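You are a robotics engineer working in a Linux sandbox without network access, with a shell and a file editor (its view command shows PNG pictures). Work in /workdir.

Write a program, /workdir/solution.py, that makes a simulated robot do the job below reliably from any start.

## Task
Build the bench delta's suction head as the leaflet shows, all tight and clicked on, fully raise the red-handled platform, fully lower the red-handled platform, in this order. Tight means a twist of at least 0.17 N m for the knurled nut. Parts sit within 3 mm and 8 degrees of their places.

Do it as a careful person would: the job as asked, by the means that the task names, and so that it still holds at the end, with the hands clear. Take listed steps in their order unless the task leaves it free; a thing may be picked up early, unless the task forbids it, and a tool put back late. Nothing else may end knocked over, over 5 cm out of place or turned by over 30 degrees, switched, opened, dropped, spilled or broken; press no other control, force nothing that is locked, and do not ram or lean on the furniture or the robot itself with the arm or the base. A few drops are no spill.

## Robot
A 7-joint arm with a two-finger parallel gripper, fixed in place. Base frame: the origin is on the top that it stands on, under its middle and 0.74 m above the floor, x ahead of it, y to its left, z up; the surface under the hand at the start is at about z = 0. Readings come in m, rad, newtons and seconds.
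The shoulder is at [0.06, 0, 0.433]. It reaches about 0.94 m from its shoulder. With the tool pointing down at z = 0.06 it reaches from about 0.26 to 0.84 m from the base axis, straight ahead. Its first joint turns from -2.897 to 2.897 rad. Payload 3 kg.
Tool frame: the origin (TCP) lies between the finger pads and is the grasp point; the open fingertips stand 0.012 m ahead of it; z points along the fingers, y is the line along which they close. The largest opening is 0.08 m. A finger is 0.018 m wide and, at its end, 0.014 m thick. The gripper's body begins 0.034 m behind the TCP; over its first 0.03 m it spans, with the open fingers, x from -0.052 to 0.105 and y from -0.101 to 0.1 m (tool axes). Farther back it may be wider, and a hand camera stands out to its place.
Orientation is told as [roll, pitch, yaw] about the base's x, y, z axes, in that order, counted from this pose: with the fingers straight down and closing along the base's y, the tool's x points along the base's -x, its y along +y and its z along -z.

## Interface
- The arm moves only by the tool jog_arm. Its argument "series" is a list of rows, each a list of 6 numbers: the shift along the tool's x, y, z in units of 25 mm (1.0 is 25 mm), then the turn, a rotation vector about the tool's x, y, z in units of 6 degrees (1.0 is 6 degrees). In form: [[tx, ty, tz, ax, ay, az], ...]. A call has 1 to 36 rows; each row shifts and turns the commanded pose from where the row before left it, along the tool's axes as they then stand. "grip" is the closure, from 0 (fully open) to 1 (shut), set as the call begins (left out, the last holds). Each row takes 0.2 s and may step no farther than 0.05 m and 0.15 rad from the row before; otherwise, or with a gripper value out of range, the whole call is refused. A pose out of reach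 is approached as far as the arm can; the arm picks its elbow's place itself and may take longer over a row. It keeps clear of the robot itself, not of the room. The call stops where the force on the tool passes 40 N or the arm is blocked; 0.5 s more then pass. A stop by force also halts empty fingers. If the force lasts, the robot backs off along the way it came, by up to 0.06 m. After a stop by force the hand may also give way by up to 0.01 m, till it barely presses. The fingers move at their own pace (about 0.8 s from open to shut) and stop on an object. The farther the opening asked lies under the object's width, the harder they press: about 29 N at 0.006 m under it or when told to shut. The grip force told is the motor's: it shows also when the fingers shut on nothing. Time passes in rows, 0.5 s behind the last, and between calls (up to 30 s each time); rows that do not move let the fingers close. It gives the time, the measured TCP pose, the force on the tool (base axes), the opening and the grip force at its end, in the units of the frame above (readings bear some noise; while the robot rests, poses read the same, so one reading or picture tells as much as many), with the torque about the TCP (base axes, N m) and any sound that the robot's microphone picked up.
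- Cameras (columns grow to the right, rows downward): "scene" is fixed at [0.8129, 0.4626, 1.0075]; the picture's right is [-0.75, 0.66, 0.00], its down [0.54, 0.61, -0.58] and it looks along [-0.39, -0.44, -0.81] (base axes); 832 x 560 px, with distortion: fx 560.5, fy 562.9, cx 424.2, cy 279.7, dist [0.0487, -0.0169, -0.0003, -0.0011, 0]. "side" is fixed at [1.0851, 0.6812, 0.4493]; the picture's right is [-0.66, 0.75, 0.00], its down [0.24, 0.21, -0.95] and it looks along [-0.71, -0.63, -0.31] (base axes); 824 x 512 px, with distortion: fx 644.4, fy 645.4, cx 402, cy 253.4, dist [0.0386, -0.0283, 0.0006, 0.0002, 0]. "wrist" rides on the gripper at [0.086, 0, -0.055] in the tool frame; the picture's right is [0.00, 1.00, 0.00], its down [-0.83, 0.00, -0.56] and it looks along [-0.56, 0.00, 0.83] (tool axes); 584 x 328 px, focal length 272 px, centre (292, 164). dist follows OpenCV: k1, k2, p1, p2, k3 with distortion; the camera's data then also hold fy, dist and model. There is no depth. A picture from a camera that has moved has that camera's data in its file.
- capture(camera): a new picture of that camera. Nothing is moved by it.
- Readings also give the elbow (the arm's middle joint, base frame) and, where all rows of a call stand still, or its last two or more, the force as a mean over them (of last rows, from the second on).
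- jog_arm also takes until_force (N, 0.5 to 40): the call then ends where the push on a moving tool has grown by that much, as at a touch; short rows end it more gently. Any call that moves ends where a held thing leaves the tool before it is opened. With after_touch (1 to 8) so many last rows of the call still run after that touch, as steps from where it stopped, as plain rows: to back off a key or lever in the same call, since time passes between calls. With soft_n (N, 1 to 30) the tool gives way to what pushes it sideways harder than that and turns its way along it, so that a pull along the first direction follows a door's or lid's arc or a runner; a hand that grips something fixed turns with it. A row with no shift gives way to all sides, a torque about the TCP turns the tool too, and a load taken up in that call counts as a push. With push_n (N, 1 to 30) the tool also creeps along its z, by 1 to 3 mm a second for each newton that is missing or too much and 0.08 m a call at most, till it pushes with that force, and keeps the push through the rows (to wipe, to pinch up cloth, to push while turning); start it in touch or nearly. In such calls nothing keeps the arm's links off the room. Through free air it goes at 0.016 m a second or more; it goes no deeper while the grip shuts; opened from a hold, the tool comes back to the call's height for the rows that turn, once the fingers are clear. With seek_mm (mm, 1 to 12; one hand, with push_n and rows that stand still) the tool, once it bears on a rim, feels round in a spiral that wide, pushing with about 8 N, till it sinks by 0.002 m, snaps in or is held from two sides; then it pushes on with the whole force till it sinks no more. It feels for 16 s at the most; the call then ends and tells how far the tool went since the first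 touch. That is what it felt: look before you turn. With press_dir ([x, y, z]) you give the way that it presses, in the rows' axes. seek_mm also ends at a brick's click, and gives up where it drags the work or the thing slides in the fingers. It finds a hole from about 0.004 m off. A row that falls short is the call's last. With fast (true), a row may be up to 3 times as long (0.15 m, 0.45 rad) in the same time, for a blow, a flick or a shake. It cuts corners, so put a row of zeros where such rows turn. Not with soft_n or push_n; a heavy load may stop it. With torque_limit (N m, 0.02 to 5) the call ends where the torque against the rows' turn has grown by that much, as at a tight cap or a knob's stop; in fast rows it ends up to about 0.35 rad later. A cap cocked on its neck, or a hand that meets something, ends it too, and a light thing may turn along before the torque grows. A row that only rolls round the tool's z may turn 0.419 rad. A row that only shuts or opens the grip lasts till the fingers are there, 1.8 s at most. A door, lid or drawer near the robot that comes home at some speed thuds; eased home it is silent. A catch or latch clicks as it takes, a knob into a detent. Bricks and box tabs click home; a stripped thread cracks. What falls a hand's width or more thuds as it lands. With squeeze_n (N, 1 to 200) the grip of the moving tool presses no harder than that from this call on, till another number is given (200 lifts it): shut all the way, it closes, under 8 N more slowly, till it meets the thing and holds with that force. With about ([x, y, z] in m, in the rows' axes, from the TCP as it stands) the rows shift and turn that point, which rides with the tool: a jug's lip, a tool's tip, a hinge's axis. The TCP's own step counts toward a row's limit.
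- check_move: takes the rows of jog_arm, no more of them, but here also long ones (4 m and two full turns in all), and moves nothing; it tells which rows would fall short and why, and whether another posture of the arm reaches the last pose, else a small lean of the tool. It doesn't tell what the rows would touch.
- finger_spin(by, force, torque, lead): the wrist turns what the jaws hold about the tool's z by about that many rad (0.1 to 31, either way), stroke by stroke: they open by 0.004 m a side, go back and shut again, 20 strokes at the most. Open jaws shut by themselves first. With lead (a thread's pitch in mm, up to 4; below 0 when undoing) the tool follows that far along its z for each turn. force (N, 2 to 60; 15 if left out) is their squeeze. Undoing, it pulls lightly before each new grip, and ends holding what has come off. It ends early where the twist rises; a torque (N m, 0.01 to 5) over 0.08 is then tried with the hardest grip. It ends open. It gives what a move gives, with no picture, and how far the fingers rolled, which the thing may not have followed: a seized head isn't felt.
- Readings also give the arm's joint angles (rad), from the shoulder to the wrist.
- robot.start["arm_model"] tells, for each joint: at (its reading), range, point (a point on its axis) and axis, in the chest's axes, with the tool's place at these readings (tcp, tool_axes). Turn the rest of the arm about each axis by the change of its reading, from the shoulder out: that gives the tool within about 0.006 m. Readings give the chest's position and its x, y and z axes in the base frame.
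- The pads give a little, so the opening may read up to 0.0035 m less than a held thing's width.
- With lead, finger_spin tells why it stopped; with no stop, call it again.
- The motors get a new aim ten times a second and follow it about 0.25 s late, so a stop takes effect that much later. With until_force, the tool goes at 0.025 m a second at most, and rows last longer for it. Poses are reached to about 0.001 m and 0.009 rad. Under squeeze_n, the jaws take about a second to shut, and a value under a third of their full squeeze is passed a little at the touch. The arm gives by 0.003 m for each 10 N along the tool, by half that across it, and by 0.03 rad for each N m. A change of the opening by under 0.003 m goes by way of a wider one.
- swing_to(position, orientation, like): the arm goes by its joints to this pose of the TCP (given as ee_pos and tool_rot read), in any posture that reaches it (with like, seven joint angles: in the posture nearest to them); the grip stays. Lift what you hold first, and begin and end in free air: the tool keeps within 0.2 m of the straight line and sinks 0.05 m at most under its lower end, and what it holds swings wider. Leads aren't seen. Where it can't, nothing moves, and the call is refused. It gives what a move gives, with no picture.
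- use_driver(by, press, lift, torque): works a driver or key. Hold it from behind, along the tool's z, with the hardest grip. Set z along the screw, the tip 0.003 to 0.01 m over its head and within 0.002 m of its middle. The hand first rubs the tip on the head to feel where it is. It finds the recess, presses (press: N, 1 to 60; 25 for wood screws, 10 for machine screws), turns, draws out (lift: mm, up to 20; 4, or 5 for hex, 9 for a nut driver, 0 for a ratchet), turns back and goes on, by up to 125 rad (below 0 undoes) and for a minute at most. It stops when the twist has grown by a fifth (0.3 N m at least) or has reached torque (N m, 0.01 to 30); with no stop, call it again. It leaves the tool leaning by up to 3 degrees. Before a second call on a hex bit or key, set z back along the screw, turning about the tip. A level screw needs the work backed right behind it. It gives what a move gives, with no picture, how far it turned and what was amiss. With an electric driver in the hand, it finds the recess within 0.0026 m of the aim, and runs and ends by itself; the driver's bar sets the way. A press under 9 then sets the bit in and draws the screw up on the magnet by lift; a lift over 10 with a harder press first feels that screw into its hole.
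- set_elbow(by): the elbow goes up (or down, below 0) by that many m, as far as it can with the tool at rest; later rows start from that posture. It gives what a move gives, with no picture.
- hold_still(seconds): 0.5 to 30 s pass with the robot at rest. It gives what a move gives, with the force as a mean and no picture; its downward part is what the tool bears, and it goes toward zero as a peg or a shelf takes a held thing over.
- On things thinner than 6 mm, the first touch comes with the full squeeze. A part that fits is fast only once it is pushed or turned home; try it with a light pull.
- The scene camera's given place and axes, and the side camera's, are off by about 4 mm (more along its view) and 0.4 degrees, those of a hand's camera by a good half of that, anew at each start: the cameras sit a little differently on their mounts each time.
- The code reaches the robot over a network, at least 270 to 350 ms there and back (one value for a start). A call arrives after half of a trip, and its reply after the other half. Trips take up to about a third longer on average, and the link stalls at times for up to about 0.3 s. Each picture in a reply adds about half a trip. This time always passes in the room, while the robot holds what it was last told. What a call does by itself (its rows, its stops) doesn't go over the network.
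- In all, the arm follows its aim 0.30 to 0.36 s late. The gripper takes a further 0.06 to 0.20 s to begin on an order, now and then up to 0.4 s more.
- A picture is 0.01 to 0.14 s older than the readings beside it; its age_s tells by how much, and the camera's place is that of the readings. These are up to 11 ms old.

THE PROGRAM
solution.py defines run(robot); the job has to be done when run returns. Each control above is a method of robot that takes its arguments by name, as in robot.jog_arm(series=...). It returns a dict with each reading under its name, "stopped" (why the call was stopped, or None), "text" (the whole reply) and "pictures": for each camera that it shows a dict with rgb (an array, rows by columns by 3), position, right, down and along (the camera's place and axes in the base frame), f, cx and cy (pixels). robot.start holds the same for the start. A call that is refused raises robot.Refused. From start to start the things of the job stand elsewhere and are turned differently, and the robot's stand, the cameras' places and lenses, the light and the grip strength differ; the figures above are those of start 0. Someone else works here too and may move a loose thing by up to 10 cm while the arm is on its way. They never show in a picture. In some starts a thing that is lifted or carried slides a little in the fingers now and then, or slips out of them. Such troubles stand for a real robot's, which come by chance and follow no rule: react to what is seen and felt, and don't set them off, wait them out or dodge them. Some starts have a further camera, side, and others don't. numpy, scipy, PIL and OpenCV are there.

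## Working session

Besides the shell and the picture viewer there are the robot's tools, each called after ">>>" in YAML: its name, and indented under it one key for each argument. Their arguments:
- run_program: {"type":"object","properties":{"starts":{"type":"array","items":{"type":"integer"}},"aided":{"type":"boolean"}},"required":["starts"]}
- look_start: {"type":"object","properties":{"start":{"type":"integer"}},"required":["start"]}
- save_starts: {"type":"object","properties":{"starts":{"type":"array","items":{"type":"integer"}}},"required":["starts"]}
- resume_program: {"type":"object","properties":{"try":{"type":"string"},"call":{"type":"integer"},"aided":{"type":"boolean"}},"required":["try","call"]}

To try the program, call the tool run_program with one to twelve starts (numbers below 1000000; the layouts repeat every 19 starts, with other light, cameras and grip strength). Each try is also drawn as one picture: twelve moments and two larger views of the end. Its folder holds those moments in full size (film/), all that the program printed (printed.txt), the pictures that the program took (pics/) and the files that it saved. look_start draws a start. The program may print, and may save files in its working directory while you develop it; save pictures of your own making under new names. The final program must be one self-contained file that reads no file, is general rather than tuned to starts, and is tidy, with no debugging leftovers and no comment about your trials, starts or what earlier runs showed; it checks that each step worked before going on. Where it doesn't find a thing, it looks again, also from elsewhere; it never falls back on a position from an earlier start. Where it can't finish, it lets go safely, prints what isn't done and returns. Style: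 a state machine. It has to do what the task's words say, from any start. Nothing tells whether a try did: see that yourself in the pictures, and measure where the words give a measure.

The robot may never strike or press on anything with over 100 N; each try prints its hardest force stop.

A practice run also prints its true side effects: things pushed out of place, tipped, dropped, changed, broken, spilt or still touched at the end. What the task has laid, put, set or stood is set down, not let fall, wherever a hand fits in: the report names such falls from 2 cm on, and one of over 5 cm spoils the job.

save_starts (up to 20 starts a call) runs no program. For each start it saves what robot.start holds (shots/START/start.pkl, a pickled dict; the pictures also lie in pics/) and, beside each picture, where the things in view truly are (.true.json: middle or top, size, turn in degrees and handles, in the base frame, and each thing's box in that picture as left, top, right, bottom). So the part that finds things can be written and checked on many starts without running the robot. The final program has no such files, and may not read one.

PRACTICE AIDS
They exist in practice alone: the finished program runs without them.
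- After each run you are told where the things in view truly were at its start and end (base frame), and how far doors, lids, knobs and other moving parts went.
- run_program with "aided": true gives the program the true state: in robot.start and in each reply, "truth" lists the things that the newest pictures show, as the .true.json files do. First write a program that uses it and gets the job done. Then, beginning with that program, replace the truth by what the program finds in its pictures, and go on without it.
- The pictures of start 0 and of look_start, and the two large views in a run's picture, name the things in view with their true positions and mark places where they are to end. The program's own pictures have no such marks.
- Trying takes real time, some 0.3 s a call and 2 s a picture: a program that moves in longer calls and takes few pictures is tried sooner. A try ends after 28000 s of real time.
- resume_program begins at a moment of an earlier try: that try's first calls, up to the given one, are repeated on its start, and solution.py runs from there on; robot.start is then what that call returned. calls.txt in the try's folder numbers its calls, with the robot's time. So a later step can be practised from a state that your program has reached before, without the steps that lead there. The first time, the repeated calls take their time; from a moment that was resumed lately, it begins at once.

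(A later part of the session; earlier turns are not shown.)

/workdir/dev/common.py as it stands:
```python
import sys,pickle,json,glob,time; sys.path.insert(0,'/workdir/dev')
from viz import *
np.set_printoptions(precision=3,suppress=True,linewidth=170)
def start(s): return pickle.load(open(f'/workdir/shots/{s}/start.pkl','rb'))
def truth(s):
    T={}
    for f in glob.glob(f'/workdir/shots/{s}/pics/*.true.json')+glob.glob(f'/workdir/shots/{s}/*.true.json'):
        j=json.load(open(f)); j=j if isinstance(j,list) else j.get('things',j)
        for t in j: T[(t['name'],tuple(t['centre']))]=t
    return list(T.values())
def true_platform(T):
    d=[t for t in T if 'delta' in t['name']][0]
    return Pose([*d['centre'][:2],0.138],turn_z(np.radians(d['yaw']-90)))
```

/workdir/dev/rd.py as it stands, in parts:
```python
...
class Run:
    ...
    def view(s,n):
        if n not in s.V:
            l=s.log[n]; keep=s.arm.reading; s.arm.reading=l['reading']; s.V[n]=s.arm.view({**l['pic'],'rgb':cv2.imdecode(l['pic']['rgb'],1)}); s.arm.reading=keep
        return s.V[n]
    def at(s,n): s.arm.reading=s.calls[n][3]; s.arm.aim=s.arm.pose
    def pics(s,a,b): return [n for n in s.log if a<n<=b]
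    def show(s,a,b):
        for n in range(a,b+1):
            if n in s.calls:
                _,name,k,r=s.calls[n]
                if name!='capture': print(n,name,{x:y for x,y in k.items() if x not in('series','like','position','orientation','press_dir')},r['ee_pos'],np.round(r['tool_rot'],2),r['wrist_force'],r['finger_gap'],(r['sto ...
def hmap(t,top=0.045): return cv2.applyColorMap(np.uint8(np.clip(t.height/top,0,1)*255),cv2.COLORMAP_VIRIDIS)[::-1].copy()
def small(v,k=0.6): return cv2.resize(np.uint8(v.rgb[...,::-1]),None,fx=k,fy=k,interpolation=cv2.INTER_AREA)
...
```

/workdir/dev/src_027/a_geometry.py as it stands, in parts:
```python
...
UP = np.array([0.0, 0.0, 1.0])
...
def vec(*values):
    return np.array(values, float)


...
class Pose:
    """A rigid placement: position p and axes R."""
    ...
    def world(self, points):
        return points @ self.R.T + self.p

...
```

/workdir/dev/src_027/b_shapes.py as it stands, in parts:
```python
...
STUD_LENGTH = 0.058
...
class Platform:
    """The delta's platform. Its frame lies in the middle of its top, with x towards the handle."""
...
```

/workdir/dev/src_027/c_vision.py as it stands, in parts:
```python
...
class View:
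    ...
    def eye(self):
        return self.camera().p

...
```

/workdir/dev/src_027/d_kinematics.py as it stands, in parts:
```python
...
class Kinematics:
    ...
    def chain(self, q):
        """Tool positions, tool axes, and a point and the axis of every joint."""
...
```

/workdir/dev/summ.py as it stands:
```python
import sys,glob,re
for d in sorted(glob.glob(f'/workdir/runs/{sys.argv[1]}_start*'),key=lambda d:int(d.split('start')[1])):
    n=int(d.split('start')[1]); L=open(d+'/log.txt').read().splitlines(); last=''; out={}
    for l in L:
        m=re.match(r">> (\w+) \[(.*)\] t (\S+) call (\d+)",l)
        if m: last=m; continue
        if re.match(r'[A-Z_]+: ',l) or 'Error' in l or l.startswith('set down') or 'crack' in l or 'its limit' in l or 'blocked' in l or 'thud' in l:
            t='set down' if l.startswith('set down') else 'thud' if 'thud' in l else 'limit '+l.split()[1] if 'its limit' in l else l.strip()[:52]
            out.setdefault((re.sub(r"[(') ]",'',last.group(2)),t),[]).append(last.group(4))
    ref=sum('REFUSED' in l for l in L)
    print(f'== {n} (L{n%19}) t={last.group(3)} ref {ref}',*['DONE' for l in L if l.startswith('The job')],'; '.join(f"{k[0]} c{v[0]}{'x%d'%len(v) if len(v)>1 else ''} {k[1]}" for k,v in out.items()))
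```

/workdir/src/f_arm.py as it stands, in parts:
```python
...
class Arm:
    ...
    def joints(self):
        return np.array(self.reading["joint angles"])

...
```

>>> run_program:
  starts: [120,139,134,153,158,141,142,143,144,145,146,147]

```text
start 120: the program ran to its end; ended at 1998 s after 686 calls; force stops 1, the hardest at 40 N; side effects: none; picture: runs/029_start120/film.png
truly, at the start (base frame, m): bench delta middle [0.45, 0.366, 0.035], turned 79.0 degrees; star gasket middle [0.692, 0.396, 0.023], turned 174.0 degrees; star manifold middle [0.763, 0.246, 0.014], turned -133.0 degrees; brass filter middle [0.036, 0.359, 0.007], turned -178.0 degrees; brass filter middle [0.187, 0.474, 0.007], turned 114.0 degrees; brass filter middle [0.029, 0.395, 0.007], turned -165.0 degrees; blue ejector middle [0.25, 0.365, 0.015], turned 102.0 degrees; knurled nut middle [0.185, 0.233, 0.015], turned -103.0 degrees; knurled nut middle [0.258, 0.304, 0.015], turned -17.0 degrees; knurled nut middle [0.273, 0.466, 0.011], turned 123.0 degrees; knurled nut middle [0.129, 0.455, 0.015], turned -130.0 degrees; small suction cup middle [0.136, 0.266, 0.022], turned 113.0 degrees; small suction cup middle [0.203, 0.418, 0.022], turned -60.0 degrees; small suction cup middle [0.035, 0.267, 0.014], turned 138.0 degrees; white muffler middle [0.233, 0.196, 0.008], turned 5.0 degrees; red-handled platform middle [0.463, 0.363, 0.137], slid to 0.0004 (shut 0.0, open 0.06)
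truly, at the end (base frame, m): bench delta middle [0.45, 0.366, 0.035], turned 79.0 degrees; star gasket middle [0.455, 0.353, 0.141], turned -161.0 degrees; star manifold middle [0.454, 0.353, 0.149], turned -161.0 degrees; brass filter middle [0.4, 0.376, 0.162], turned -176.0 degrees; brass filter middle [0.485, 0.405, 0.162], turned 104.0 degrees; brass filter middle [0.466, 0.317, 0.162], turned -160.0 degrees; blue ejector middle [0.45, 0.366, 0.162], turned 121.0 degrees; knurled nut middle [0.399, 0.376, 0.175], turned 127.0 degrees; knurled nut middle [0.45, 0.366, 0.175], turned -78.0 degrees; knurled nut middle [0.467, 0.317, 0.175], turned -66.0 degrees; knurled nut middle [0.484, 0.405, 0.175], turned -133.0 degrees; small suction cup middle [0.399, 0.376, 0.201], turned 73.0 degrees; small suction cup middle [0.467, 0.317, 0.201], turned -115.0 degrees; small suction cup middle [0.484, 0.405, 0.201], turned 39.0 degrees; white muffler middle [0.45, 0.366, 0.198], turned 48.0 degrees; red-handled platform middle [0.463, 0.363, 0.137], slid to 0.0 (shut 0.0, open 0.06)
truly, parts that move: red-handled platform slides from 0 (shut) to 60 (open) mm: 0.4 at the start, -0 to 60 on the way, 0 at the end
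rt 1271 The job is done.

start 139: the program ran to its end; ended at 1905 s after 618 calls; force stops 0; side effects: none; picture: runs/029_start139/film.png
truly, at the start (base frame, m): bench delta middle [0.45, 0.366, 0.035], turned 79.0 degrees; star gasket middle [0.692, 0.396, 0.023], turned 174.0 degrees; star manifold middle [0.763, 0.246, 0.014], turned -133.0 degrees; brass filter middle [0.036, 0.359, 0.007], turned -178.0 degrees; brass filter middle [0.187, 0.474, 0.007], turned 114.0 degrees; brass filter middle [0.029, 0.395, 0.007], turned -165.0 degrees; blue ejector middle [0.25, 0.365, 0.015], turned 102.0 degrees; knurled nut middle [0.185, 0.233, 0.015], turned -103.0 degrees; knurled nut middle [0.258, 0.304, 0.015], turned -17.0 degrees; knurled nut middle [0.273, 0.466, 0.011], turned 123.0 degrees; knurled nut middle [0.129, 0.455, 0.015], turned -130.0 degrees; small suction cup middle [0.136, 0.266, 0.022], turned 113.0 degrees; small suction cup middle [0.203, 0.418, 0.022], turned -60.0 degrees; small suction cup middle [0.035, 0.267, 0.014], turned 138.0 degrees; white muffler middle [0.233, 0.196, 0.008], turned 5.0 degrees; red-handled platform middle [0.463, 0.363, 0.137], slid to 0.0004 (shut 0.0, open 0.06)
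truly, at the end (base frame, m): bench delta middle [0.45, 0.366, 0.035], turned 79.0 degrees; star gasket middle [0.455, 0.354, 0.14], turned -161.0 degrees; star manifold middle [0.454, 0.353, 0.149], turned -161.0 degrees; brass filter middle [0.398, 0.376, 0.162], turned 175.0 degrees; brass filter middle [0.484, 0.405, 0.162], turned 104.0 degrees; brass filter middle [0.466, 0.318, 0.162], turned -167.0 degrees; blue ejector middle [0.449, 0.366, 0.162], turned 130.0 degrees; knurled nut middle [0.399, 0.376, 0.175], turned 66.0 degrees; knurled nut middle [0.484, 0.405, 0.175], turned 9.0 degrees; knurled nut middle [0.467, 0.317, 0.175], turned 73.0 degrees; knurled nut middle [0.45, 0.366, 0.175], turned -119.0 degrees; small suction cup middle [0.467, 0.317, 0.201], turned 72.0 degrees; small suction cup middle [0.399, 0.376, 0.201], turned -101.0 degrees; small suction cup middle [0.484, 0.405, 0.201], turned 39.0 degrees; white muffler middle [0.45, 0.366, 0.198], turned 23.0 degrees; red-handled platform middle [0.463, 0.363, 0.137], slid to -0.0 (shut 0.0, open 0.06)
truly, parts that move: red-handled platform slides from 0 (shut) to 60 (open) mm: 0.4 at the start, 0 to 60 on the way, -0 at the end
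rt 1307 The job is done.

start 134: the program ran to its end; ended at 1690 s after 482 calls; force stops 0; side effects: none; picture: runs/029_start134/film.png
truly, at the start (base frame, m): bench delta middle [0.31, -0.135, 0.035], turned 90.0 degrees; star gasket middle [0.42, -0.377, 0.023], turned 89.0 degrees; star manifold middle [0.285, -0.374, 0.026], turned 89.0 degrees; brass filter middle [0.5, 0.162, 0.007], turned 110.0 degrees; brass filter middle [0.373, 0.137, 0.015], turned 169.0 degrees; brass filter middle [0.253, 0.214, 0.015], turned 25.0 degrees; blue ejector middle [0.214, 0.288, 0.007], turned -142.0 degrees; knurled nut middle [0.362, 0.205, 0.015], turned -106.0 degrees; knurled nut middle [0.303, 0.293, 0.007], turned 65.0 degrees; knurled nut middle [0.481, 0.286, 0.007], turned -168.0 degrees; knurled nut middle [0.508, 0.115, 0.007], turned -39.0 degrees; small suction cup middle [0.363, 0.278, 0.014], turned 62.0 degrees; small suction cup middle [0.387, 0.075, 0.022], turned 59.0 degrees; small suction cup middle [0.306, 0.076, 0.022], turned -94.0 degrees; white muffler middle [0.25, 0.094, 0.019], turned -76.0 degrees; red-handled platform middle [0.323, -0.135, 0.137], slid to 0.0001 (shut 0.0, open 0.06)
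truly, at the end (base frame, m): bench delta middle [0.31, -0.135, 0.035], turned 90.0 degrees; star gasket middle [0.317, -0.146, 0.14], turned -150.0 degrees; star manifold middle [0.317, -0.123, 0.149], turned -30.0 degrees; brass filter middle [0.335, -0.179, 0.162], turned 20.0 degrees; brass filter middle [0.258, -0.135, 0.162], turned -133.0 degrees; brass filter middle [0.337, -0.09, 0.162], turned -8.0 degrees; blue ejector middle [0.31, -0.135, 0.162], turned 97.0 degrees; knurled nut middle [0.31, -0.135, 0.175], turned -35.0 degrees; knurled nut middle [0.258, -0.135, 0.175], turned -161.0 degrees; knurled nut middle [0.336, -0.18, 0.175], turned 143.0 degrees; knurled nut middle [0.336, -0.09, 0.175], turned 124.0 degrees; small suction cup middle [0.336, -0.09, 0.201], turned 91.0 degrees; small suction cup middle [0.336, -0.18, 0.201], turned 29.0 degrees; small suction cup middle [0.258, -0.135, 0.201], turned 117.0 degrees; white muffler middle [0.31, -0.135, 0.198], turned -107.0 degrees; red-handled platform middle [0.323, -0.135, 0.137], slid to -0.0 (shut 0.0, open 0.06)
truly, parts that move: red-handled platform slides from 0 (shut) to 60 (open) mm: 0.1 at the start, 0 to 59.8 on the way, -0 at the end
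rt 1173 The job is done.

start 153: the program ran to its end; ended at 1657 s after 504 calls; force stops 0; side effects: none; picture: runs/029_start153/film.png
truly, at the start (base frame, m): bench delta middle [0.31, -0.135, 0.035], turned 90.0 degrees; star gasket middle [0.42, -0.377, 0.023], turned 89.0 degrees; star manifold middle [0.285, -0.374, 0.026], turned 89.0 degrees; brass filter middle [0.5, 0.162, 0.007], turned 110.0 degrees; brass filter middle [0.373, 0.137, 0.015], turned 169.0 degrees; brass filter middle [0.253, 0.214, 0.015], turned 25.0 degrees; blue ejector middle [0.214, 0.288, 0.007], turned -142.0 degrees; knurled nut middle [0.362, 0.205, 0.015], turned -106.0 degrees; knurled nut middle [0.303, 0.293, 0.007], turned 65.0 degrees; knurled nut middle [0.481, 0.286, 0.007], turned -168.0 degrees; knurled nut middle [0.508, 0.115, 0.007], turned -39.0 degrees; small suction cup middle [0.363, 0.278, 0.014], turned 62.0 degrees; small suction cup middle [0.387, 0.075, 0.022], turned 59.0 degrees; small suction cup middle [0.306, 0.076, 0.022], turned -94.0 degrees; white muffler middle [0.25, 0.094, 0.019], turned -76.0 degrees; red-handled platform middle [0.323, -0.135, 0.137], slid to 0.0001 (shut 0.0, open 0.06)
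truly, at the end (base frame, m): bench delta middle [0.309, -0.138, 0.035], turned 92.0 degrees; star gasket middle [0.315, -0.149, 0.14], turned -148.0 degrees; star manifold middle [0.315, -0.126, 0.149], turned -28.0 degrees; brass filter middle [0.336, -0.182, 0.162], turned 22.0 degrees; brass filter middle [0.333, -0.093, 0.162], turned -11.0 degrees; brass filter middle [0.257, -0.14, 0.162], turned -36.0 degrees; blue ejector middle [0.309, -0.137, 0.162], turned 99.0 degrees; knurled nut middle [0.334, -0.092, 0.175], turned 3.0 degrees; knurled nut middle [0.257, -0.139, 0.175], turned -166.0 degrees; knurled nut middle [0.336, -0.182, 0.175], turned 160.0 degrees; knurled nut middle [0.309, -0.138, 0.175], turned 121.0 degrees; small suction cup middle [0.257, -0.139, 0.201], turned -58.0 degrees; small suction cup middle [0.336, -0.182, 0.201], turned -30.0 degrees; small suction cup middle [0.334, -0.092, 0.201], turned -138.0 degrees; white muffler middle [0.309, -0.138, 0.198], turned -105.0 degrees; red-handled platform middle [0.322, -0.137, 0.137], slid to -0.0 (shut 0.0, open 0.06)
truly, parts that move: red-handled platform slides from 0 (shut) to 60 (open) mm: 0.1 at the start, -0 to 60 on the way, -0 at the end
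rt 1149 The job is done.

start 158: the program ran to its end; ended at 2119 s after 691 calls; force stops 2, the hardest at 40 N; side effects: none; picture: runs/029_start158/film.png
truly, at the start (base frame, m): bench delta middle [0.45, 0.366, 0.035], turned 79.0 degrees; star gasket middle [0.692, 0.396, 0.023], turned 174.0 degrees; star manifold middle [0.763, 0.246, 0.014], turned -133.0 degrees; brass filter middle [0.036, 0.359, 0.007], turned -178.0 degrees; brass filter middle [0.187, 0.474, 0.007], turned 114.0 degrees; brass filter middle [0.029, 0.395, 0.007], turned -165.0 degrees; blue ejector middle [0.25, 0.365, 0.015], turned 102.0 degrees; knurled nut middle [0.185, 0.233, 0.015], turned -103.0 degrees; knurled nut middle [0.258, 0.304, 0.015], turned -17.0 degrees; knurled nut middle [0.273, 0.466, 0.011], turned 123.0 degrees; knurled nut middle [0.129, 0.455, 0.015], turned -130.0 degrees; small suction cup middle [0.136, 0.266, 0.022], turned 113.0 degrees; small suction cup middle [0.203, 0.418, 0.022], turned -60.0 degrees; small suction cup middle [0.035, 0.267, 0.014], turned 138.0 degrees; white muffler middle [0.233, 0.196, 0.008], turned 5.0 degrees; red-handled platform middle [0.463, 0.363, 0.137], slid to 0.0004 (shut 0.0, open 0.06)
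truly, at the end (base frame, m): bench delta middle [0.45, 0.366, 0.035], turned 79.0 degrees; star gasket middle [0.454, 0.354, 0.14], turned -160.0 degrees; star manifold middle [0.454, 0.354, 0.149], turned -161.0 degrees; brass filter middle [0.399, 0.376, 0.162], turned 177.0 degrees; brass filter middle [0.485, 0.405, 0.162], turned 74.0 degrees; brass filter middle [0.466, 0.317, 0.162], turned -171.0 degrees; blue ejector middle [0.45, 0.365, 0.162], turned 62.0 degrees; knurled nut middle [0.484, 0.405, 0.175], turned 61.0 degrees; knurled nut middle [0.45, 0.366, 0.175], turned -60.0 degrees; knurled nut middle [0.467, 0.317, 0.175], turned 40.0 degrees; knurled nut middle [0.399, 0.376, 0.175], turned -127.0 degrees; small suction cup middle [0.399, 0.376, 0.201], turned 87.0 degrees; small suction cup middle [0.467, 0.317, 0.201], turned -86.0 degrees; small suction cup middle [0.484, 0.405, 0.201], turned 55.0 degrees; white muffler middle [0.45, 0.366, 0.198], turned -174.0 degrees; red-handled platform middle [0.463, 0.363, 0.137], slid to -0.0 (shut 0.0, open 0.06)
truly, parts that move: red-handled platform slides from 0 (shut) to 60 (open) mm: 0.4 at the start, 0 to 60 on the way, -0 at the end
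rt 1363 The job is done.

start 141: the program ran to its end; ended at 1762 s after 479 calls; force stops 0; side effects: none; picture: runs/029_start141/film.png
truly, at the start (base frame, m): bench delta middle [0.456, 0.053, 0.035], turned 135.0 degrees; star gasket middle [0.674, -0.073, 0.023], turned 144.0 degrees; star manifold middle [0.648, -0.24, 0.014], turned -145.0 degrees; brass filter middle [0.124, 0.304, 0.007], turned -135.0 degrees; brass filter middle [0.42, 0.245, 0.015], turned -125.0 degrees; brass filter middle [0.446, 0.33, 0.007], turned -152.0 degrees; blue ejector middle [0.571, 0.217, 0.007], turned -144.0 degrees; knurled nut middle [0.338, 0.436, 0.007], turned -24.0 degrees; knurled nut middle [0.344, 0.163, 0.015], turned -180.0 degrees; knurled nut middle [0.214, 0.434, 0.007], turned 29.0 degrees; knurled nut middle [0.482, 0.298, 0.007], turned 155.0 degrees; small suction cup middle [0.287, 0.276, 0.022], turned 94.0 degrees; small suction cup middle [0.349, 0.339, 0.022], turned -176.0 degrees; small suction cup middle [0.265, 0.394, 0.014], turned 5.0 degrees; white muffler middle [0.204, 0.254, 0.019], turned -142.0 degrees; red-handled platform middle [0.465, 0.063, 0.137], slid to 0.0001 (shut 0.0, open 0.06)
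truly, at the end (base frame, m): bench delta middle [0.456, 0.053, 0.035], turned 135.0 degrees; star gasket middle [0.452, 0.066, 0.14], turned 15.0 degrees; star manifold middle [0.446, 0.044, 0.149], turned 135.0 degrees; brass filter middle [0.506, 0.039, 0.162], turned 89.0 degrees; brass filter middle [0.443, 0.103, 0.162], turned -142.0 degrees; brass filter middle [0.419, 0.016, 0.162], turned -142.0 degrees; blue ejector middle [0.457, 0.054, 0.162], turned -159.0 degrees; knurled nut middle [0.442, 0.104, 0.175], turned 1.0 degrees; knurled nut middle [0.506, 0.04, 0.175], turned -130.0 degrees; knurled nut middle [0.419, 0.016, 0.175], turned -4.0 degrees; knurled nut middle [0.456, 0.053, 0.175], turned 152.0 degrees; small suction cup middle [0.442, 0.104, 0.201], turned 109.0 degrees; small suction cup middle [0.506, 0.04, 0.201], turned 123.0 degrees; small suction cup middle [0.419, 0.016, 0.201], turned -57.0 degrees; white muffler middle [0.456, 0.053, 0.198], turned 96.0 degrees; red-handled platform middle [0.465, 0.063, 0.137], slid to -0.0 (shut 0.0, open 0.06)
truly, parts that move: red-handled platform slides from 0 (shut) to 60 (open) mm: 0.1 at the start, -0 to 60 on the way, -0 at the end
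rt 1279 The job is done.

start 142: the program ran to its end; ended at 2555 s after 798 calls; force stops 0; side effects: none; picture: runs/029_start142/film.png
truly, at the start (base frame, m): bench delta middle [0.26, -0.185, 0.035], turned 90.0 degrees; star gasket middle [0.327, -0.431, 0.023], turned 103.0 degrees; star manifold middle [0.195, -0.461, 0.026], turned 103.0 degrees; brass filter middle [0.284, 0.203, 0.007], turned -8.0 degrees; brass filter middle [0.454, -0.192, 0.007], turned -3.0 degrees; brass filter middle [0.354, 0.144, 0.015], turned 0.0 degrees; blue ejector middle [0.416, 0.077, 0.015], turned -104.0 degrees; knurled nut middle [0.154, 0.235, 0.007], turned 94.0 degrees; knurled nut middle [0.478, 0.011, 0.007], turned -11.0 degrees; knurled nut middle [0.441, -0.134, 0.007], turned 33.0 degrees; knurled nut middle [0.282, 0.099, 0.015], turned -177.0 degrees; small suction cup middle [0.24, 0.124, 0.022], turned -5.0 degrees; small suction cup middle [0.259, 0.023, 0.022], turned -87.0 degrees; small suction cup middle [0.317, 0.027, 0.022], turned 37.0 degrees; white muffler middle [0.391, 0.246, 0.011], turned -138.0 degrees; red-handled platform middle [0.273, -0.185, 0.137], slid to 0.0001 (shut 0.0, open 0.06)
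truly, at the end (base frame, m): bench delta middle [0.244, -0.204, 0.035], turned 80.0 degrees; star gasket middle [0.248, -0.217, 0.154], turned -160.0 degrees; star manifold middle [0.249, -0.217, 0.163], turned -160.0 degrees; brass filter middle [0.193, -0.194, 0.175], turned 87.0 degrees; brass filter middle [0.262, -0.253, 0.175], turned -95.0 degrees; brass filter middle [0.278, -0.164, 0.175], turned -146.0 degrees; blue ejector middle [0.245, -0.204, 0.175], turned 18.0 degrees; knurled nut middle [0.262, -0.253, 0.189], turned 28.0 degrees; knurled nut middle [0.193, -0.195, 0.189], turned 70.0 degrees; knurled nut middle [0.244, -0.204, 0.189], turned -13.0 degrees; knurled nut middle [0.278, -0.164, 0.189], turned 104.0 degrees; small suction cup middle [0.278, -0.164, 0.215], turned -58.0 degrees; small suction cup middle [0.259, 0.023, 0.022], turned -87.0 degrees; small suction cup middle [0.303, 0.324, 0.014], turned 90.0 degrees; white muffler middle [0.244, -0.204, 0.21], turned -43.0 degrees; red-handled platform middle [0.257, -0.206, 0.15], slid to 0.0136 (shut 0.0, open 0.06)
truly, parts that move: red-handled platform slides from 0 (shut) to 60 (open) mm: 0.1 at the start, -0 to 51.7 on the way, 13.6 at the end
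rt 1743 Not done: mount a cup, mount a cup, raise the platform, lower the platform

start 143: the program ran to its end; ended at 1580 s after 475 calls; force stops 0; side effects: none; picture: runs/029_start143/film.png
truly, at the start (base frame, m): bench delta middle [0.36, -0.235, 0.035], turned 90.0 degrees; star gasket middle [0.444, -0.508, 0.023], turned 98.0 degrees; star manifold middle [0.279, -0.515, 0.014], turned -174.0 degrees; brass filter middle [0.533, -0.119, 0.007], turned -89.0 degrees; brass filter middle [0.42, 0.069, 0.015], turned -5.0 degrees; brass filter middle [0.288, 0.186, 0.007], turned 30.0 degrees; blue ejector middle [0.406, 0.168, 0.007], turned -36.0 degrees; knurled nut middle [0.54, 0.13, 0.007], turned -132.0 degrees; knurled nut middle [0.536, 0.039, 0.007], turned 75.0 degrees; knurled nut middle [0.386, -0.03, 0.015], turned 58.0 degrees; knurled nut middle [0.469, 0.154, 0.007], turned -8.0 degrees; small suction cup middle [0.308, -0.062, 0.022], turned -9.0 degrees; small suction cup middle [0.267, 0.095, 0.022], turned -135.0 degrees; small suction cup middle [0.482, -0.049, 0.022], turned -111.0 degrees; white muffler middle [0.404, 0.021, 0.019], turned 104.0 degrees; red-handled platform middle [0.373, -0.235, 0.137], slid to 0.0001 (shut 0.0, open 0.06)
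truly, at the end (base frame, m): bench delta middle [0.36, -0.235, 0.035], turned 90.0 degrees; star gasket middle [0.367, -0.223, 0.141], turned -30.0 degrees; star manifold middle [0.346, -0.235, 0.149], turned 90.0 degrees; brass filter middle [0.386, -0.28, 0.162], turned -68.0 degrees; brass filter middle [0.385, -0.19, 0.162], turned -66.0 degrees; brass filter middle [0.307, -0.235, 0.162], turned -6.0 degrees; blue ejector middle [0.361, -0.235, 0.162], turned -5.0 degrees; knurled nut middle [0.308, -0.235, 0.175], turned -147.0 degrees; knurled nut middle [0.386, -0.189, 0.175], turned 80.0 degrees; knurled nut middle [0.386, -0.28, 0.175], turned -84.0 degrees; knurled nut middle [0.36, -0.235, 0.175], turned -37.0 degrees; small suction cup middle [0.308, -0.235, 0.201], turned 52.0 degrees; small suction cup middle [0.386, -0.189, 0.201], turned 105.0 degrees; small suction cup middle [0.386, -0.28, 0.201], turned 157.0 degrees; white muffler middle [0.36, -0.235, 0.198], turned 134.0 degrees; red-handled platform middle [0.373, -0.235, 0.137], slid to 0.0 (shut 0.0, open 0.06)
truly, parts that move: red-handled platform slides from 0 (shut) to 60 (open) mm: 0.1 at the start, 0 to 60 on the way, 0 at the end
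rt 1134 The job is done.

start 144: the program ran to its end; ended at 1859 s after 584 calls; force stops 0; side effects: none; picture: runs/029_start144/film.png
truly, at the start (base frame, m): bench delta middle [0.527, -0.017, 0.035], turned 135.0 degrees; star gasket middle [0.758, -0.146, 0.023], turned 139.0 degrees; star manifold middle [0.699, -0.297, 0.014], turned -47.0 degrees; brass filter middle [0.244, 0.271, 0.007], turned -21.0 degrees; brass filter middle [0.634, 0.128, 0.007], turned 171.0 degrees; brass filter middle [0.363, 0.37, 0.007], turned 38.0 degrees; blue ejector middle [0.56, 0.163, 0.007], turned -141.0 degrees; knurled nut middle [0.478, 0.26, 0.011], turned -146.0 degrees; knurled nut middle [0.27, 0.346, 0.007], turned 88.0 degrees; knurled nut middle [0.533, 0.238, 0.007], turned -71.0 degrees; knurled nut middle [0.221, 0.206, 0.007], turned 30.0 degrees; small suction cup middle [0.163, 0.197, 0.014], turned -59.0 degrees; small suction cup middle [0.303, 0.109, 0.022], turned 5.0 degrees; small suction cup middle [0.433, 0.354, 0.014], turned 74.0 degrees; white muffler middle [0.385, 0.124, 0.019], turned -100.0 degrees; red-handled platform middle [0.536, -0.008, 0.137], slid to 0.0001 (shut 0.0, open 0.06)
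truly, at the end (base frame, m): bench delta middle [0.527, -0.017, 0.035], turned 135.0 degrees; star gasket middle [0.517, -0.026, 0.141], turned 135.0 degrees; star manifold middle [0.54, -0.02, 0.149], turned -105.0 degrees; brass filter middle [0.514, 0.033, 0.162], turned -22.0 degrees; brass filter middle [0.577, -0.03, 0.162], turned 156.0 degrees; brass filter middle [0.491, -0.054, 0.162], turned 23.0 degrees; blue ejector middle [0.527, -0.018, 0.162], turned -81.0 degrees; knurled nut middle [0.577, -0.031, 0.175], turned -13.0 degrees; knurled nut middle [0.513, 0.033, 0.175], turned 67.0 degrees; knurled nut middle [0.49, -0.054, 0.175], turned -90.0 degrees; knurled nut middle [0.527, -0.017, 0.175], turned -100.0 degrees; small suction cup middle [0.577, -0.031, 0.201], turned -75.0 degrees; small suction cup middle [0.513, 0.033, 0.201], turned 108.0 degrees; small suction cup middle [0.49, -0.054, 0.201], turned -31.0 degrees; white muffler middle [0.527, -0.017, 0.198], turned -116.0 degrees; red-handled platform middle [0.536, -0.008, 0.137], slid to 0.0 (shut 0.0, open 0.06)
truly, parts that move: red-handled platform slides from 0 (shut) to 60 (open) mm: 0.1 at the start, -0 to 60 on the way, 0 at the end
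rt 1259 The job is done.

start 145: the program ran to its end; ended at 1779 s after 458 calls; force stops 0; side effects: none; picture: runs/029_start145/film.png
truly, at the start (base frame, m): bench delta middle [0.392, -0.265, 0.035], turned -45.0 degrees; star gasket middle [0.172, -0.174, 0.023], turned -44.0 degrees; star manifold middle [0.287, -0.063, 0.014], turned 48.0 degrees; brass filter middle [0.252, -0.343, 0.007], turned 48.0 degrees; brass filter middle [0.618, -0.447, 0.015], turned -119.0 degrees; brass filter middle [0.327, -0.461, 0.007], turned -3.0 degrees; blue ejector middle [0.638, -0.488, 0.015], turned -65.0 degrees; knurled nut middle [0.582, -0.479, 0.015], turned 39.0 degrees; knurled nut middle [0.36, -0.513, 0.007], turned 103.0 degrees; knurled nut middle [0.748, -0.413, 0.007], turned -54.0 degrees; knurled nut middle [0.695, -0.537, 0.007], turned -75.0 degrees; small suction cup middle [0.581, -0.646, 0.014], turned -118.0 degrees; small suction cup middle [0.472, -0.591, 0.014], turned 64.0 degrees; small suction cup middle [0.596, -0.541, 0.022], turned -113.0 degrees; white muffler middle [0.504, -0.634, 0.011], turned -103.0 degrees; red-handled platform middle [0.383, -0.275, 0.137], slid to 0.0001 (shut 0.0, open 0.06)
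truly, at the end (base frame, m): bench delta middle [0.392, -0.265, 0.035], turned -45.0 degrees; star gasket middle [0.402, -0.256, 0.14], turned -45.0 degrees; star manifold middle [0.402, -0.256, 0.149], turned -45.0 degrees; brass filter middle [0.429, -0.228, 0.162], turned 77.0 degrees; brass filter middle [0.405, -0.315, 0.162], turned -99.0 degrees; brass filter middle [0.341, -0.252, 0.162], turned 40.0 degrees; blue ejector middle [0.391, -0.265, 0.162], turned -66.0 degrees; knurled nut middle [0.392, -0.265, 0.175], turned -41.0 degrees; knurled nut middle [0.342, -0.251, 0.175], turned 60.0 degrees; knurled nut middle [0.429, -0.228, 0.175], turned 146.0 degrees; knurled nut middle [0.405, -0.315, 0.175], turned 105.0 degrees; small suction cup middle [0.429, -0.228, 0.201], turned 90.0 degrees; small suction cup middle [0.342, -0.251, 0.201], turned 19.0 degrees; small suction cup middle [0.405, -0.315, 0.201], turned -69.0 degrees; white muffler middle [0.392, -0.265, 0.198], turned 166.0 degrees; red-handled platform middle [0.382, -0.274, 0.137], slid to -0.0 (shut 0.0, open 0.06)
truly, parts that move: red-handled platform slides from 0 (shut) to 60 (open) mm: 0.1 at the start, 0 to 60 on the way, -0 at the end
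rt 1279 The job is done.

start 146: the program ran to its end; ended at 1788 s after 495 calls; force stops 0; side effects: none; picture: runs/029_start146/film.png
truly, at the start (base frame, m): bench delta middle [0.096, -0.452, 0.035], turned 50.0 degrees; star gasket middle [-0.08, -0.65, 0.023], turned 52.0 degrees; star manifold middle [-0.187, -0.567, 0.026], turned 52.0 degrees; brass filter middle [0.397, -0.178, 0.007], turned 13.0 degrees; brass filter middle [0.303, -0.254, 0.015], turned 76.0 degrees; brass filter middle [0.345, -0.286, 0.015], turned -135.0 degrees; blue ejector middle [0.308, -0.421, 0.007], turned 178.0 degrees; knurled nut middle [0.274, -0.038, 0.007], turned 23.0 degrees; knurled nut middle [0.349, -0.372, 0.007], turned 167.0 degrees; knurled nut middle [0.164, -0.29, 0.007], turned -81.0 degrees; knurled nut middle [0.277, -0.313, 0.015], turned 33.0 degrees; small suction cup middle [0.336, -0.201, 0.022], turned 63.0 degrees; small suction cup middle [0.455, -0.187, 0.014], turned -42.0 degrees; small suction cup middle [0.352, -0.124, 0.014], turned 76.0 degrees; white muffler middle [0.323, -0.334, 0.019], turned -160.0 degrees; red-handled platform middle [0.106, -0.46, 0.137], slid to 0.0004 (shut 0.0, open 0.06)
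truly, at the end (base frame, m): bench delta middle [0.096, -0.452, 0.035], turned 50.0 degrees; star gasket middle [0.086, -0.443, 0.14], turned 50.0 degrees; star manifold middle [0.085, -0.443, 0.149], turned 50.0 degrees; brass filter middle [0.057, -0.419, 0.162], turned -26.0 degrees; brass filter middle [0.144, -0.433, 0.162], turned 34.0 degrees; brass filter middle [0.087, -0.502, 0.162], turned 175.0 degrees; blue ejector middle [0.095, -0.452, 0.162], turned -164.0 degrees; knurled nut middle [0.087, -0.503, 0.175], turned -171.0 degrees; knurled nut middle [0.096, -0.452, 0.175], turned -5.0 degrees; knurled nut middle [0.056, -0.418, 0.175], turned -92.0 degrees; knurled nut middle [0.145, -0.434, 0.175], turned -68.0 degrees; small suction cup middle [0.056, -0.418, 0.201], turned 10.0 degrees; small suction cup middle [0.087, -0.503, 0.201], turned -82.0 degrees; small suction cup middle [0.145, -0.434, 0.201], turned 53.0 degrees; white muffler middle [0.096, -0.452, 0.198], turned 146.0 degrees; red-handled platform middle [0.106, -0.46, 0.137], slid to -0.0 (shut 0.0, open 0.06)
truly, parts that move: red-handled platform slides from 0 (shut) to 60 (open) mm: 0.4 at the start, 0 to 59.9 on the way, -0 at the end
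rt 1296 The job is done.

start 147: the program ran to its end; ended at 1843 s after 511 calls; force stops 0; side effects: none; picture: runs/029_start147/film.png
truly, at the start (base frame, m): bench delta middle [0.435, 0.31, 0.035], turned -180.0 degrees; star gasket middle [0.702, 0.411, 0.023], turned -175.0 degrees; star manifold middle [0.715, 0.277, 0.026], turned -175.0 degrees; brass filter middle [0.433, 0.482, 0.007], turned 8.0 degrees; brass filter middle [0.173, 0.303, 0.015], turned -17.0 degrees; brass filter middle [0.123, 0.333, 0.015], turned 84.0 degrees; blue ejector middle [0.078, 0.424, 0.015], turned -71.0 degrees; knurled nut middle [0.075, 0.277, 0.015], turned -167.0 degrees; knurled nut middle [0.209, 0.489, 0.007], turned 0.0 degrees; knurled nut middle [0.387, 0.47, 0.007], turned 50.0 degrees; knurled nut middle [0.212, 0.437, 0.015], turned 85.0 degrees; small suction cup middle [0.013, 0.297, 0.014], turned -52.0 degrees; small suction cup middle [0.08, 0.363, 0.022], turned 14.0 degrees; small suction cup middle [0.024, 0.399, 0.014], turned 179.0 degrees; white muffler middle [0.238, 0.309, 0.019], turned 110.0 degrees; red-handled platform middle [0.435, 0.323, 0.137], slid to 0.0001 (shut 0.0, open 0.06)
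truly, at the end (base frame, m): bench delta middle [0.435, 0.31, 0.035], turned 180.0 degrees; star gasket middle [0.435, 0.297, 0.14], turned 180.0 degrees; star manifold middle [0.436, 0.297, 0.149], turned 180.0 degrees; brass filter middle [0.434, 0.258, 0.162], turned -68.0 degrees; brass filter middle [0.389, 0.337, 0.162], turned -92.0 degrees; brass filter middle [0.479, 0.335, 0.162], turned 77.0 degrees; blue ejector middle [0.435, 0.31, 0.162], turned -100.0 degrees; knurled nut middle [0.39, 0.336, 0.175], turned 49.0 degrees; knurled nut middle [0.435, 0.258, 0.175], turned -53.0 degrees; knurled nut middle [0.435, 0.31, 0.175], turned -172.0 degrees; knurled nut middle [0.48, 0.336, 0.175], turned 52.0 degrees; small suction cup middle [0.48, 0.336, 0.201], turned 172.0 degrees; small suction cup middle [0.435, 0.258, 0.201], turned 0.0 degrees; small suction cup middle [0.39, 0.336, 0.201], turned 180.0 degrees; white muffler middle [0.435, 0.31, 0.198], turned 80.0 degrees; red-handled platform middle [0.435, 0.323, 0.137], slid to -0.0 (shut 0.0, open 0.06)
truly, parts that move: red-handled platform slides from 0 (shut) to 60 (open) mm: 0.1 at the start, -0 to 60 on the way, -0 at the end
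rt 1340 The job is done.
```

```bash
cd /workdir; python dev/summ.py 029 | cut -c1-520; awk '/>> FETCH \[\(.cup., 0\)/{f=1} f' runs/029_start142/log.txt | cut -c1-220 | head -60; grep -h "pushed down" runs/029_*/log.txt | awk '{printf "%s ", $3}'
```

```text
== 120 (L6) t=1988.9 ref 1 DONE nut,2 c306 limit jog_arm; nut,2 c317x2 set down; nut,2 c338 PICK: the nut is no longer where it was; muffler,3 c437x4 set down
== 134 (L1) t=1680.4 ref 9 DONE 
== 139 (L6) t=1895.1 ref 0 DONE nut,2 c329x2 set down; muffler,3 c434x2 set down
== 141 (L8) t=1752.0 ref 0 DONE filter,1 c132 PICK: the filter is no longer where it was
== 142 (L9) t=2541.2 ref 18 cup,1 c453 MOUNT: the platform is not where it was; cup,1 c457x16 MEASURE: the close pictures don't bear out the platf; cup,1 c787 set down
== 143 (L10) t=1568.9 ref 1 DONE 
== 144 (L11) t=1848.7 ref 5 DONE nut,2 c332 set down; muffler,3 c406x8 CHECK: the muffler hangs too high on its stud
== 145 (L12) t=1769.5 ref 1 DONE nut,1 c262 PICK: the nut is no longer where it was
== 146 (L13) t=1778.0 ref 1 DONE ejector,3 c78 PICK: the fingers did not close on the ejector
== 147 (L14) t=1833.7 ref 0 DONE filter,0 c104 PICK: the filter is no longer where it was; nut,2 c323 PICK: the part slipped out of the fingers
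== 153 (L1) t=1646.5 ref 10 DONE 
== 158 (L6) t=2109.7 ref 2 DONE ejector,3 c81 limit jog_arm; ejector,3 c81 PICK: the fingers did not close on the ejector; nut,2 c351x2 set down; muffler,3 c467x3 set down; muffler,3 c499 limit jog_arm
>> FETCH [('cup', 0)] t 1754.9 call 410
examine cup 1 [(0.83, array([0.2418, 0.1276, 0.0246]), 24)]
examine cup 2 [(0.7, array([0.2394, 0.1239, 0.0205]), 0)]
>> PICK [('cup', 0)] t 1768.7 call 416
hover 0.76 [-0.2  0.3  0. ] 1.0
grasp lean 0 opening 0.012 tips 0.0109 lack 0.0
>> MOUNT [('cup', 0)] t 1786.3 call 426
in hand [0.61 0.53] [(array([-0.2, -0.2, -0.1]), 0.2), (array([ 0. , -0.2, -0.4]), 0.8)]
platform [0.69 0.63] [array([ 0.2, -0.1, -0.1]), array([ 0.2, -0.2, -0.4])]
  mount sunk 3.1 of 9.0 aside [0.2 0.4] False [-1.4, 2.3, -0.9]
  mount sunk 3.1 of 9.0 aside [0.2 0.4] False [-1.4, 2.3, -0.9]
   #435 jog_arm {'push_n': 12, 'seek_mm': 4} stopped in row 3: it sank and bears again, or is held from two sides; the commanded pose i snap [0.2863, -0.1404, 0.2019] [-0.2, 0.6, 1.0] 0.0267
  mount sunk 9.9 of 9.0 aside [-0.7  0.8] True [-0.2, 0.6, 1.0]
>> CHECK [('cup', 0)] t 1807.7 call 437
over seat [0.76 0.53 0.3  0.28 0.29 0.31 0.2  0.19 0.19] 0.1
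>> FETCH [('cup', 1)] t 1807.7 call 438
examine cup 1 [(0.85, array([0.3163, 0.0259, 0.0228]), 0)]
examine cup 2 [(0.72, array([0.3167, 0.0264, 0.0207]), 0)]
>> PICK [('cup', 1)] t 1824.9 call 445
hover 0.73 [-0.2  0.2  0. ] 1.0
grasp lean 0 opening 0.012 tips 0.011 lack 0.0
>> MOUNT [('cup', 1)] t 1840.7 call 453
in hand [0.19 0.37] [(array([-0.2,  0. , -0.3]), 0.0), (array([ 1.7, -0.1,  7.5]), 23.1)]
platform [0.18 0.16] [array([0.1, 0.2, 0. ]), array([-4. ,  3.5,  6.5])]
MOUNT: the platform is not where it was
>> MEASURE [('cup', 1)] t 1850.2 call 457
   REFUSED swing_to it found no way there; nothing moved
   #459 swing_to {}  pop [0.2654, -0.3535, 0.262] [-0.4, -0.4, 0.0] 0.0265
   REFUSED swing_to it found no way there; nothing moved
   REFUSED swing_to it found no way there; nothing moved
MEASURE: the close pictures don't bear out the platform's place
>> MEASURE [('cup', 1)] t 1901.8 call 484
   REFUSED swing_to it found no way there; nothing moved
   REFUSED swing_to it found no way there; nothing moved
   REFUSED swing_to it found no way there; nothing moved
   REFUSED swing_to it found no way there; nothing moved
MEASURE: the close pictures don't bear out the platform's place
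>> MEASURE [('cup', 1)] t 1946.5 call 510
   REFUSED swing_to it found no way there; nothing moved
   REFUSED swing_to it found no way there; nothing moved
MEASURE: the close pictures don't bear out the platform's place
>> MEASURE [('cup', 1)] t 1990.6 call 534
MEASURE: the close pictures don't bear out the platform's place
>> MEASURE [('cup', 1)] t 2026.5 call 552
MEASURE: the close pictures don't bear out the platform's place
>> MEASURE [('cup', 1)] t 2066.1 call 570
MEASURE: the close pictures don't bear out the platform's place
>> MEASURE [('cup', 1)] t 2104.7 call 588
MEASURE: the close pictures don't bear out the platform's place
>> MEASURE [('cup', 1)] t 2148.2 call 608
MEASURE: the close pictures don't bear out the platform's place
>> MEASURE [('cup', 1)] t 2189.8 call 628
MEASURE: the close pictures don't bear out the platform's place
>> MEASURE [('cup', 1)] t 2231.3 call 648
MEASURE: the close pictures don't bear out the platform's place
>> MEASURE [('cup', 1)] t 2273.1 call 668
MEASURE: the close pictures don't bear out the platform's place
>> MEASURE [('cup', 1)] t 2314.2 call 688
MEASURE: the close pictures don't bear out the platform's place
>> MEASURE [('cup', 1)] t 2353.3 call 707
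0.1 0.0 0.1 0.0 1.4 2.4 0.5 0.0 0.0 0.0 0.0 0.0 0.1 0.1 2.9 0.1 0.0 2.1 0.0 0.0 0.0 0.6 0.0 0.1 0.0 0.2 0.0 0.0 0.1 0.0 0.1 0.2 0.6 0.0 1.5 0.0 0.0 0.0 0.0 0.0 2.7 0.0 5.7 0.0 0.0 0.0 0.0 0.0 
```

```bash
cd /workdir; cat > dev/t76.py <<'E'
from rd import *
r=Run('029_start142')
P=Pose([0.26,-0.185,0.138],np.eye(3))
studs=np.array([P.world(Platform.studs[s]+UP*h) for s in range(4) for h in np.linspace(0,STUD_LENGTH,7)]+[P.world(vec(x,0,0.018)) for x in (0.07,0.116)])
for n in range(436,462):
    if n in r.calls and r.calls[n][1]!='capture':
        r.at(n); p,R,pts,ax=r.arm.kin.chain(r.arm.joints[None]); tool=r.arm.pose; x=r.arm.reading
        print(n,r.calls[n][1][:5],tool.p.round(3),np.round(x['tool_rot'],2),r.arm.joints.round(2),'wr',pts[0,4].round(3),'el',pts[0,3].round(2),'d',np.linalg.norm(studs-pts[0,4],axis=1).min().round(3),x['wrist_force'],x['finger_gap'],x.get('heard') or '',(x['stopped'] or '')[:40])
ims=[]
for n in r.pics(436,470):
    v=r.view(n); im=small(v,0.6)
    cv2.putText(im,str(n),(4,16),0,0.6,(0,255,255),2); ims.append(im)
while len(ims)%4: ims.append(ims[0]*0)
cv2.imwrite('/workdir/v/a76.png',np.vstack([np.hstack(ims[i:i+4]) for i in range(0,len(ims),4)]))
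E
cd dev; python t76.py; awk '/>> MOUNT \[\(.muffler., 3\)/{f=1} f' ../runs/029_start144/log.txt | cut -c1-170 | head -36
```

```text
436 jog_a [ 0.286 -0.14   0.202] [-0.01  0.01  2.63] [ 0.33  0.25 -1.06  2.65 -2.56 -0.43 -0.75] wr [ 0.31  -0.225  0.409] el [ 0.19 -0.03  0.73] d 0.214 [-0.2, 0.6, -0.1] 0.0387  
437 jog_a [ 0.286 -0.141  0.231] [-0.01  0.01  2.63] [ 0.57  0.17 -1.25  2.62 -2.76 -0.49 -0.51] wr [ 0.329 -0.217  0.438] el [ 0.17 -0.02  0.74] d 0.246 [-0.8, 0.6, -0.7] 0.0387  
439 jog_a [ 0.287 -0.14   0.239] [-0.01  0.01  2.63] [ 0.7   0.16 -1.38  2.62 -2.78 -0.51 -0.48] wr [ 0.332 -0.215  0.447] el [ 0.16 -0.02  0.74] d 0.255 [-0.6, 0.1, -0.8] 0.0387  
440 swing [ 0.452 -0.193  0.298] [0.02 0.59 2.55] [ 0.49 -0.27 -1.14  2.7  -1.77  0.2  -1.54] wr [ 0.311 -0.199  0.474] el [ 0.05 -0.09  0.75] d 0.281 [0.0, 0.8, -0.4] 0.0387  
441 swing [ 0.358 -0.183  0.33 ] [-0.01  0.01  2.64] [ 0.38 -0.78 -1.    2.78 -0.77  0.99 -2.62] wr [ 0.266 -0.185  0.536] el [-0.09 -0.13  0.69] d 0.34 [1.0, -0.1, 0.5] 0.0387  
442 swing [0.332 0.025 0.145] [-0.    0.38  0.09] [ 0.07  0.14  0.02  2.84 -0.01  0.55  0.01] wr [0.328 0.025 0.369] el [0.18 0.01 0.73] d 0.243 [0.3, 0.2, 0.0] 0.0387  
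444 swing [0.32  0.027 0.101] [ 0.    0.   -3.04] [ 0.02  0.43 -0.17  2.66 -2.24 -0.09 -1.13] wr [ 0.366 -0.048  0.308] el [ 0.27 -0.01  0.69] d 0.166 [0.6, 0.4, -0.1] 0.0387  
446 swing [0.316 0.027 0.073] [ 0.    0.   -2.36] [-0.    0.55 -0.04  2.55 -2.68 -0.04 -1.28] wr [ 0.393 -0.015  0.28 ] el [ 0.3  -0.    0.66] d 0.185 [-0.1, 0.4, 0.3] 0.0387  
447 jog_a [0.317 0.027 0.073] [ 0.    0.   -2.36] [-0.    0.55 -0.04  2.55 -2.69 -0.04 -1.28] wr [ 0.394 -0.015  0.28 ] el [ 0.3  -0.    0.66] d 0.185 [1.3, 0.1, -0.1] 0.0416  
449 jog_a [0.316 0.027 0.055] [ 0.    0.   -2.36] [-0.08  0.6   0.    2.54 -2.59  0.01 -1.42] wr [ 0.387 -0.026  0.263] el [ 0.31 -0.02  0.65] d 0.166 [0.3, -0.7, 0.3] 0.0416  
450 jog_a [0.316 0.027 0.056] [ 0.    0.   -2.36] [-0.09  0.6   0.01  2.54 -2.59  0.01 -1.42] wr [ 0.387 -0.026  0.263] el [ 0.31 -0.02  0.65] d 0.167 [0.3, 0.2, 0.0] 0.0416  
451 jog_a [0.318 0.028 0.024] [ 0.    0.   -2.35] [-0.21  0.71  0.09  2.51 -2.51  0.1  -1.56] wr [ 0.38  -0.033  0.232] el [ 0.32 -0.05  0.62] d 0.147 [0.3, -0.5, 0.0] 0.0416  
452 jog_a [0.318 0.028 0.024] [ 0.    0.   -2.36] [-0.2   0.71  0.09  2.51 -2.51  0.1  -1.56] wr [ 0.38  -0.033  0.232] el [ 0.32 -0.05  0.62] d 0.147 [0.3, -0.4, -0.2] 0.0266  
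453 jog_a [0.317 0.028 0.048] [ 0.    0.   -2.36] [-0.16  0.62  0.05  2.56 -2.48  0.05 -1.57] wr [ 0.378 -0.034  0.255] el [ 0.31 -0.04  0.64] d 0.153 [0.3, -0.1, 0.0] 0.0266  
454 jog_a [0.317 0.028 0.079] [ 0.    0.   -2.36] [-0.07  0.51 -0.04  2.61 -2.43 -0.03 -1.6 ] wr [ 0.376 -0.036  0.286] el [ 0.29 -0.02  0.67] d 0.165 [-0.6, -0.2, -0.3] 0.0266  
455 swing [ 0.559 -0.303  0.241] [0.27 0.72 2.48] [ 0.23  0.5  -0.85  2.16 -1.89  0.05 -0.93] wr [ 0.469 -0.249  0.44 ] el [ 0.27 -0.01  0.68] d 0.306 [-0.1, 0.1, 0.8] 0.0266  
456 swing [ 0.21  -0.19   0.233] [0.   0.01 2.62] [ 0.6   0.22 -1.66  2.71 -2.66 -0.49 -0.97] wr [ 0.216 -0.277  0.441] el [ 0.16 -0.03  0.74] d 0.259 [0.7, -13.0, 3.9] 0.0264  
459 swing [ 0.265 -0.354  0.262] [-0.19  0.46  1.68] [ 0.22 -0.03 -1.5   2.61 -2.14 -0.09 -0.84] wr [ 0.16  -0.333  0.46 ] el [ 0.08 -0.08  0.75] d 0.306 [-0.4, -0.4, 0.0] 0.0265 pop 
460 swing [ 0.161 -0.506  0.323] [-0.55  0.42  0.54] [ 0.09 -0.28 -1.57  2.49 -1.74  0.31 -0.59] wr [ 0.08  -0.38   0.491] el [-0.02 -0.09  0.74] d 0.377 [-0.4, -0.5, 0.2] 0.0265  
461 swing [ 0.268 -0.199  0.27 ] [-0.    0.43 -0.24] [-0.65 -0.27 -0.02  2.79 -0.22  1.02 -0.28] wr [ 0.283 -0.177  0.493] el [0.06 0.   0.76] d 0.298 [-0.2, 0.1, -0.5] 0.0265  
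>> MOUNT [('muffler', 3)] t 1512.4 call 395
in hand [0.39 0.35] [(array([-0.1, -0. , -0.3]), 0.1), (array([-0.2,  0. , -0.2]), 7.9)]
platform [0.81 0.73] [array([ 0.1, -0. ,  0. ]), array([0.1, 0. , 0. ])]
   #404 jog_arm {'until_force': 6} stopped in row 8: the force on the tool changed by as much as was asked; the commanded pos snap [0.5267, -0.017, 0.2025] [0.1, -0.9, 1.
  mount sunk 8.2 of 9.0 aside [-0.  -0.2] True [0.1, -0.9, 1.0]
  mount sunk 8.2 of 9.0 aside [-0.  -0.2] True [0.1, -0.9, 1.0]
  mount sunk 8.2 of 9.0 aside [-0.  -0.2] True [0.1, -0.9, 1.0]
>> CHECK [('muffler', 3)] t 1531.6 call 406
over seat [0.37 0.37 0.25 0.24 0.18 0.22 0.23 0.22 0.16] 0.6
platform [0.74 0.66] [array([-0. ,  0.2,  0. ]), array([-0.1,  0.2,  0. ])]
over seat [0.36 0.37 0.25 0.24 0.22 0.22 0.23 0.22 0.16] 0.5
pressed muffler 2.5
CHECK: the muffler hangs too high on its stud
>> CHECK [('muffler', 3)] t 1542.0 call 412
over seat [0.31 0.31 0.26 0.23 0.22 0.24 0.23 0.23 0.22] 0.6
platform [0.82 0.74] [array([ 0.2, -0.3,  0.1]), array([ 0.2, -0.3,  0.1])]
over seat [0.32 0.31 0.27 0.21 0.22 0.22 0.21 0.25 0.22] 0.4
pressed muffler 2.5
CHECK: the muffler hangs too high on its stud
>> CHECK [('muffler', 3)] t 1554.8 call 420
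over seat [0.38 0.38 0.26 0.24 0.25 0.22 0.23 0.24 0.21] 0.3
platform [0.8  0.66] [array([-0.1,  0. , -0. ]), array([-0.4, -0.1,  0.6])]
over seat [0.38 0.38 0.26 0.24 0.26 0.23 0.24 0.25 0.21] 0.4
pressed muffler 2.5
CHECK: the muffler hangs too high on its stud
>> CHECK [('muffler', 3)] t 1567.4 call 428
over seat [0.3  0.31 0.19 0.16 0.21 0.18 0.21 0.22 0.19] 0.4
platform [0.83 0.75] [array([-0.1, -0. ,  0. ]), array([-0.3, -0.1,  0.4])]
over seat [0.3  0.31 0.2  0.18 0.21 0.19 0.21 0.23 0.18] 0.5
pressed muffler 2.5
CHECK: the muffler hangs too high on its stud
>> CHECK [('muffler', 3)] t 1580.2 call 436
over seat [0.28 0.3  0.21 0.19 0.19 0.18 0.21 0.22 0.22] 0.5
platform [0.79 0.71] [array([0.2, 0.1, 0. ]), array([ 0.2,  0.1, -0.1])]
over seat [0.28 0.28 0.2  0.19 0.19 0.18 0.2  0.21 0.15] 0.4
pressed muffler 2.6
```

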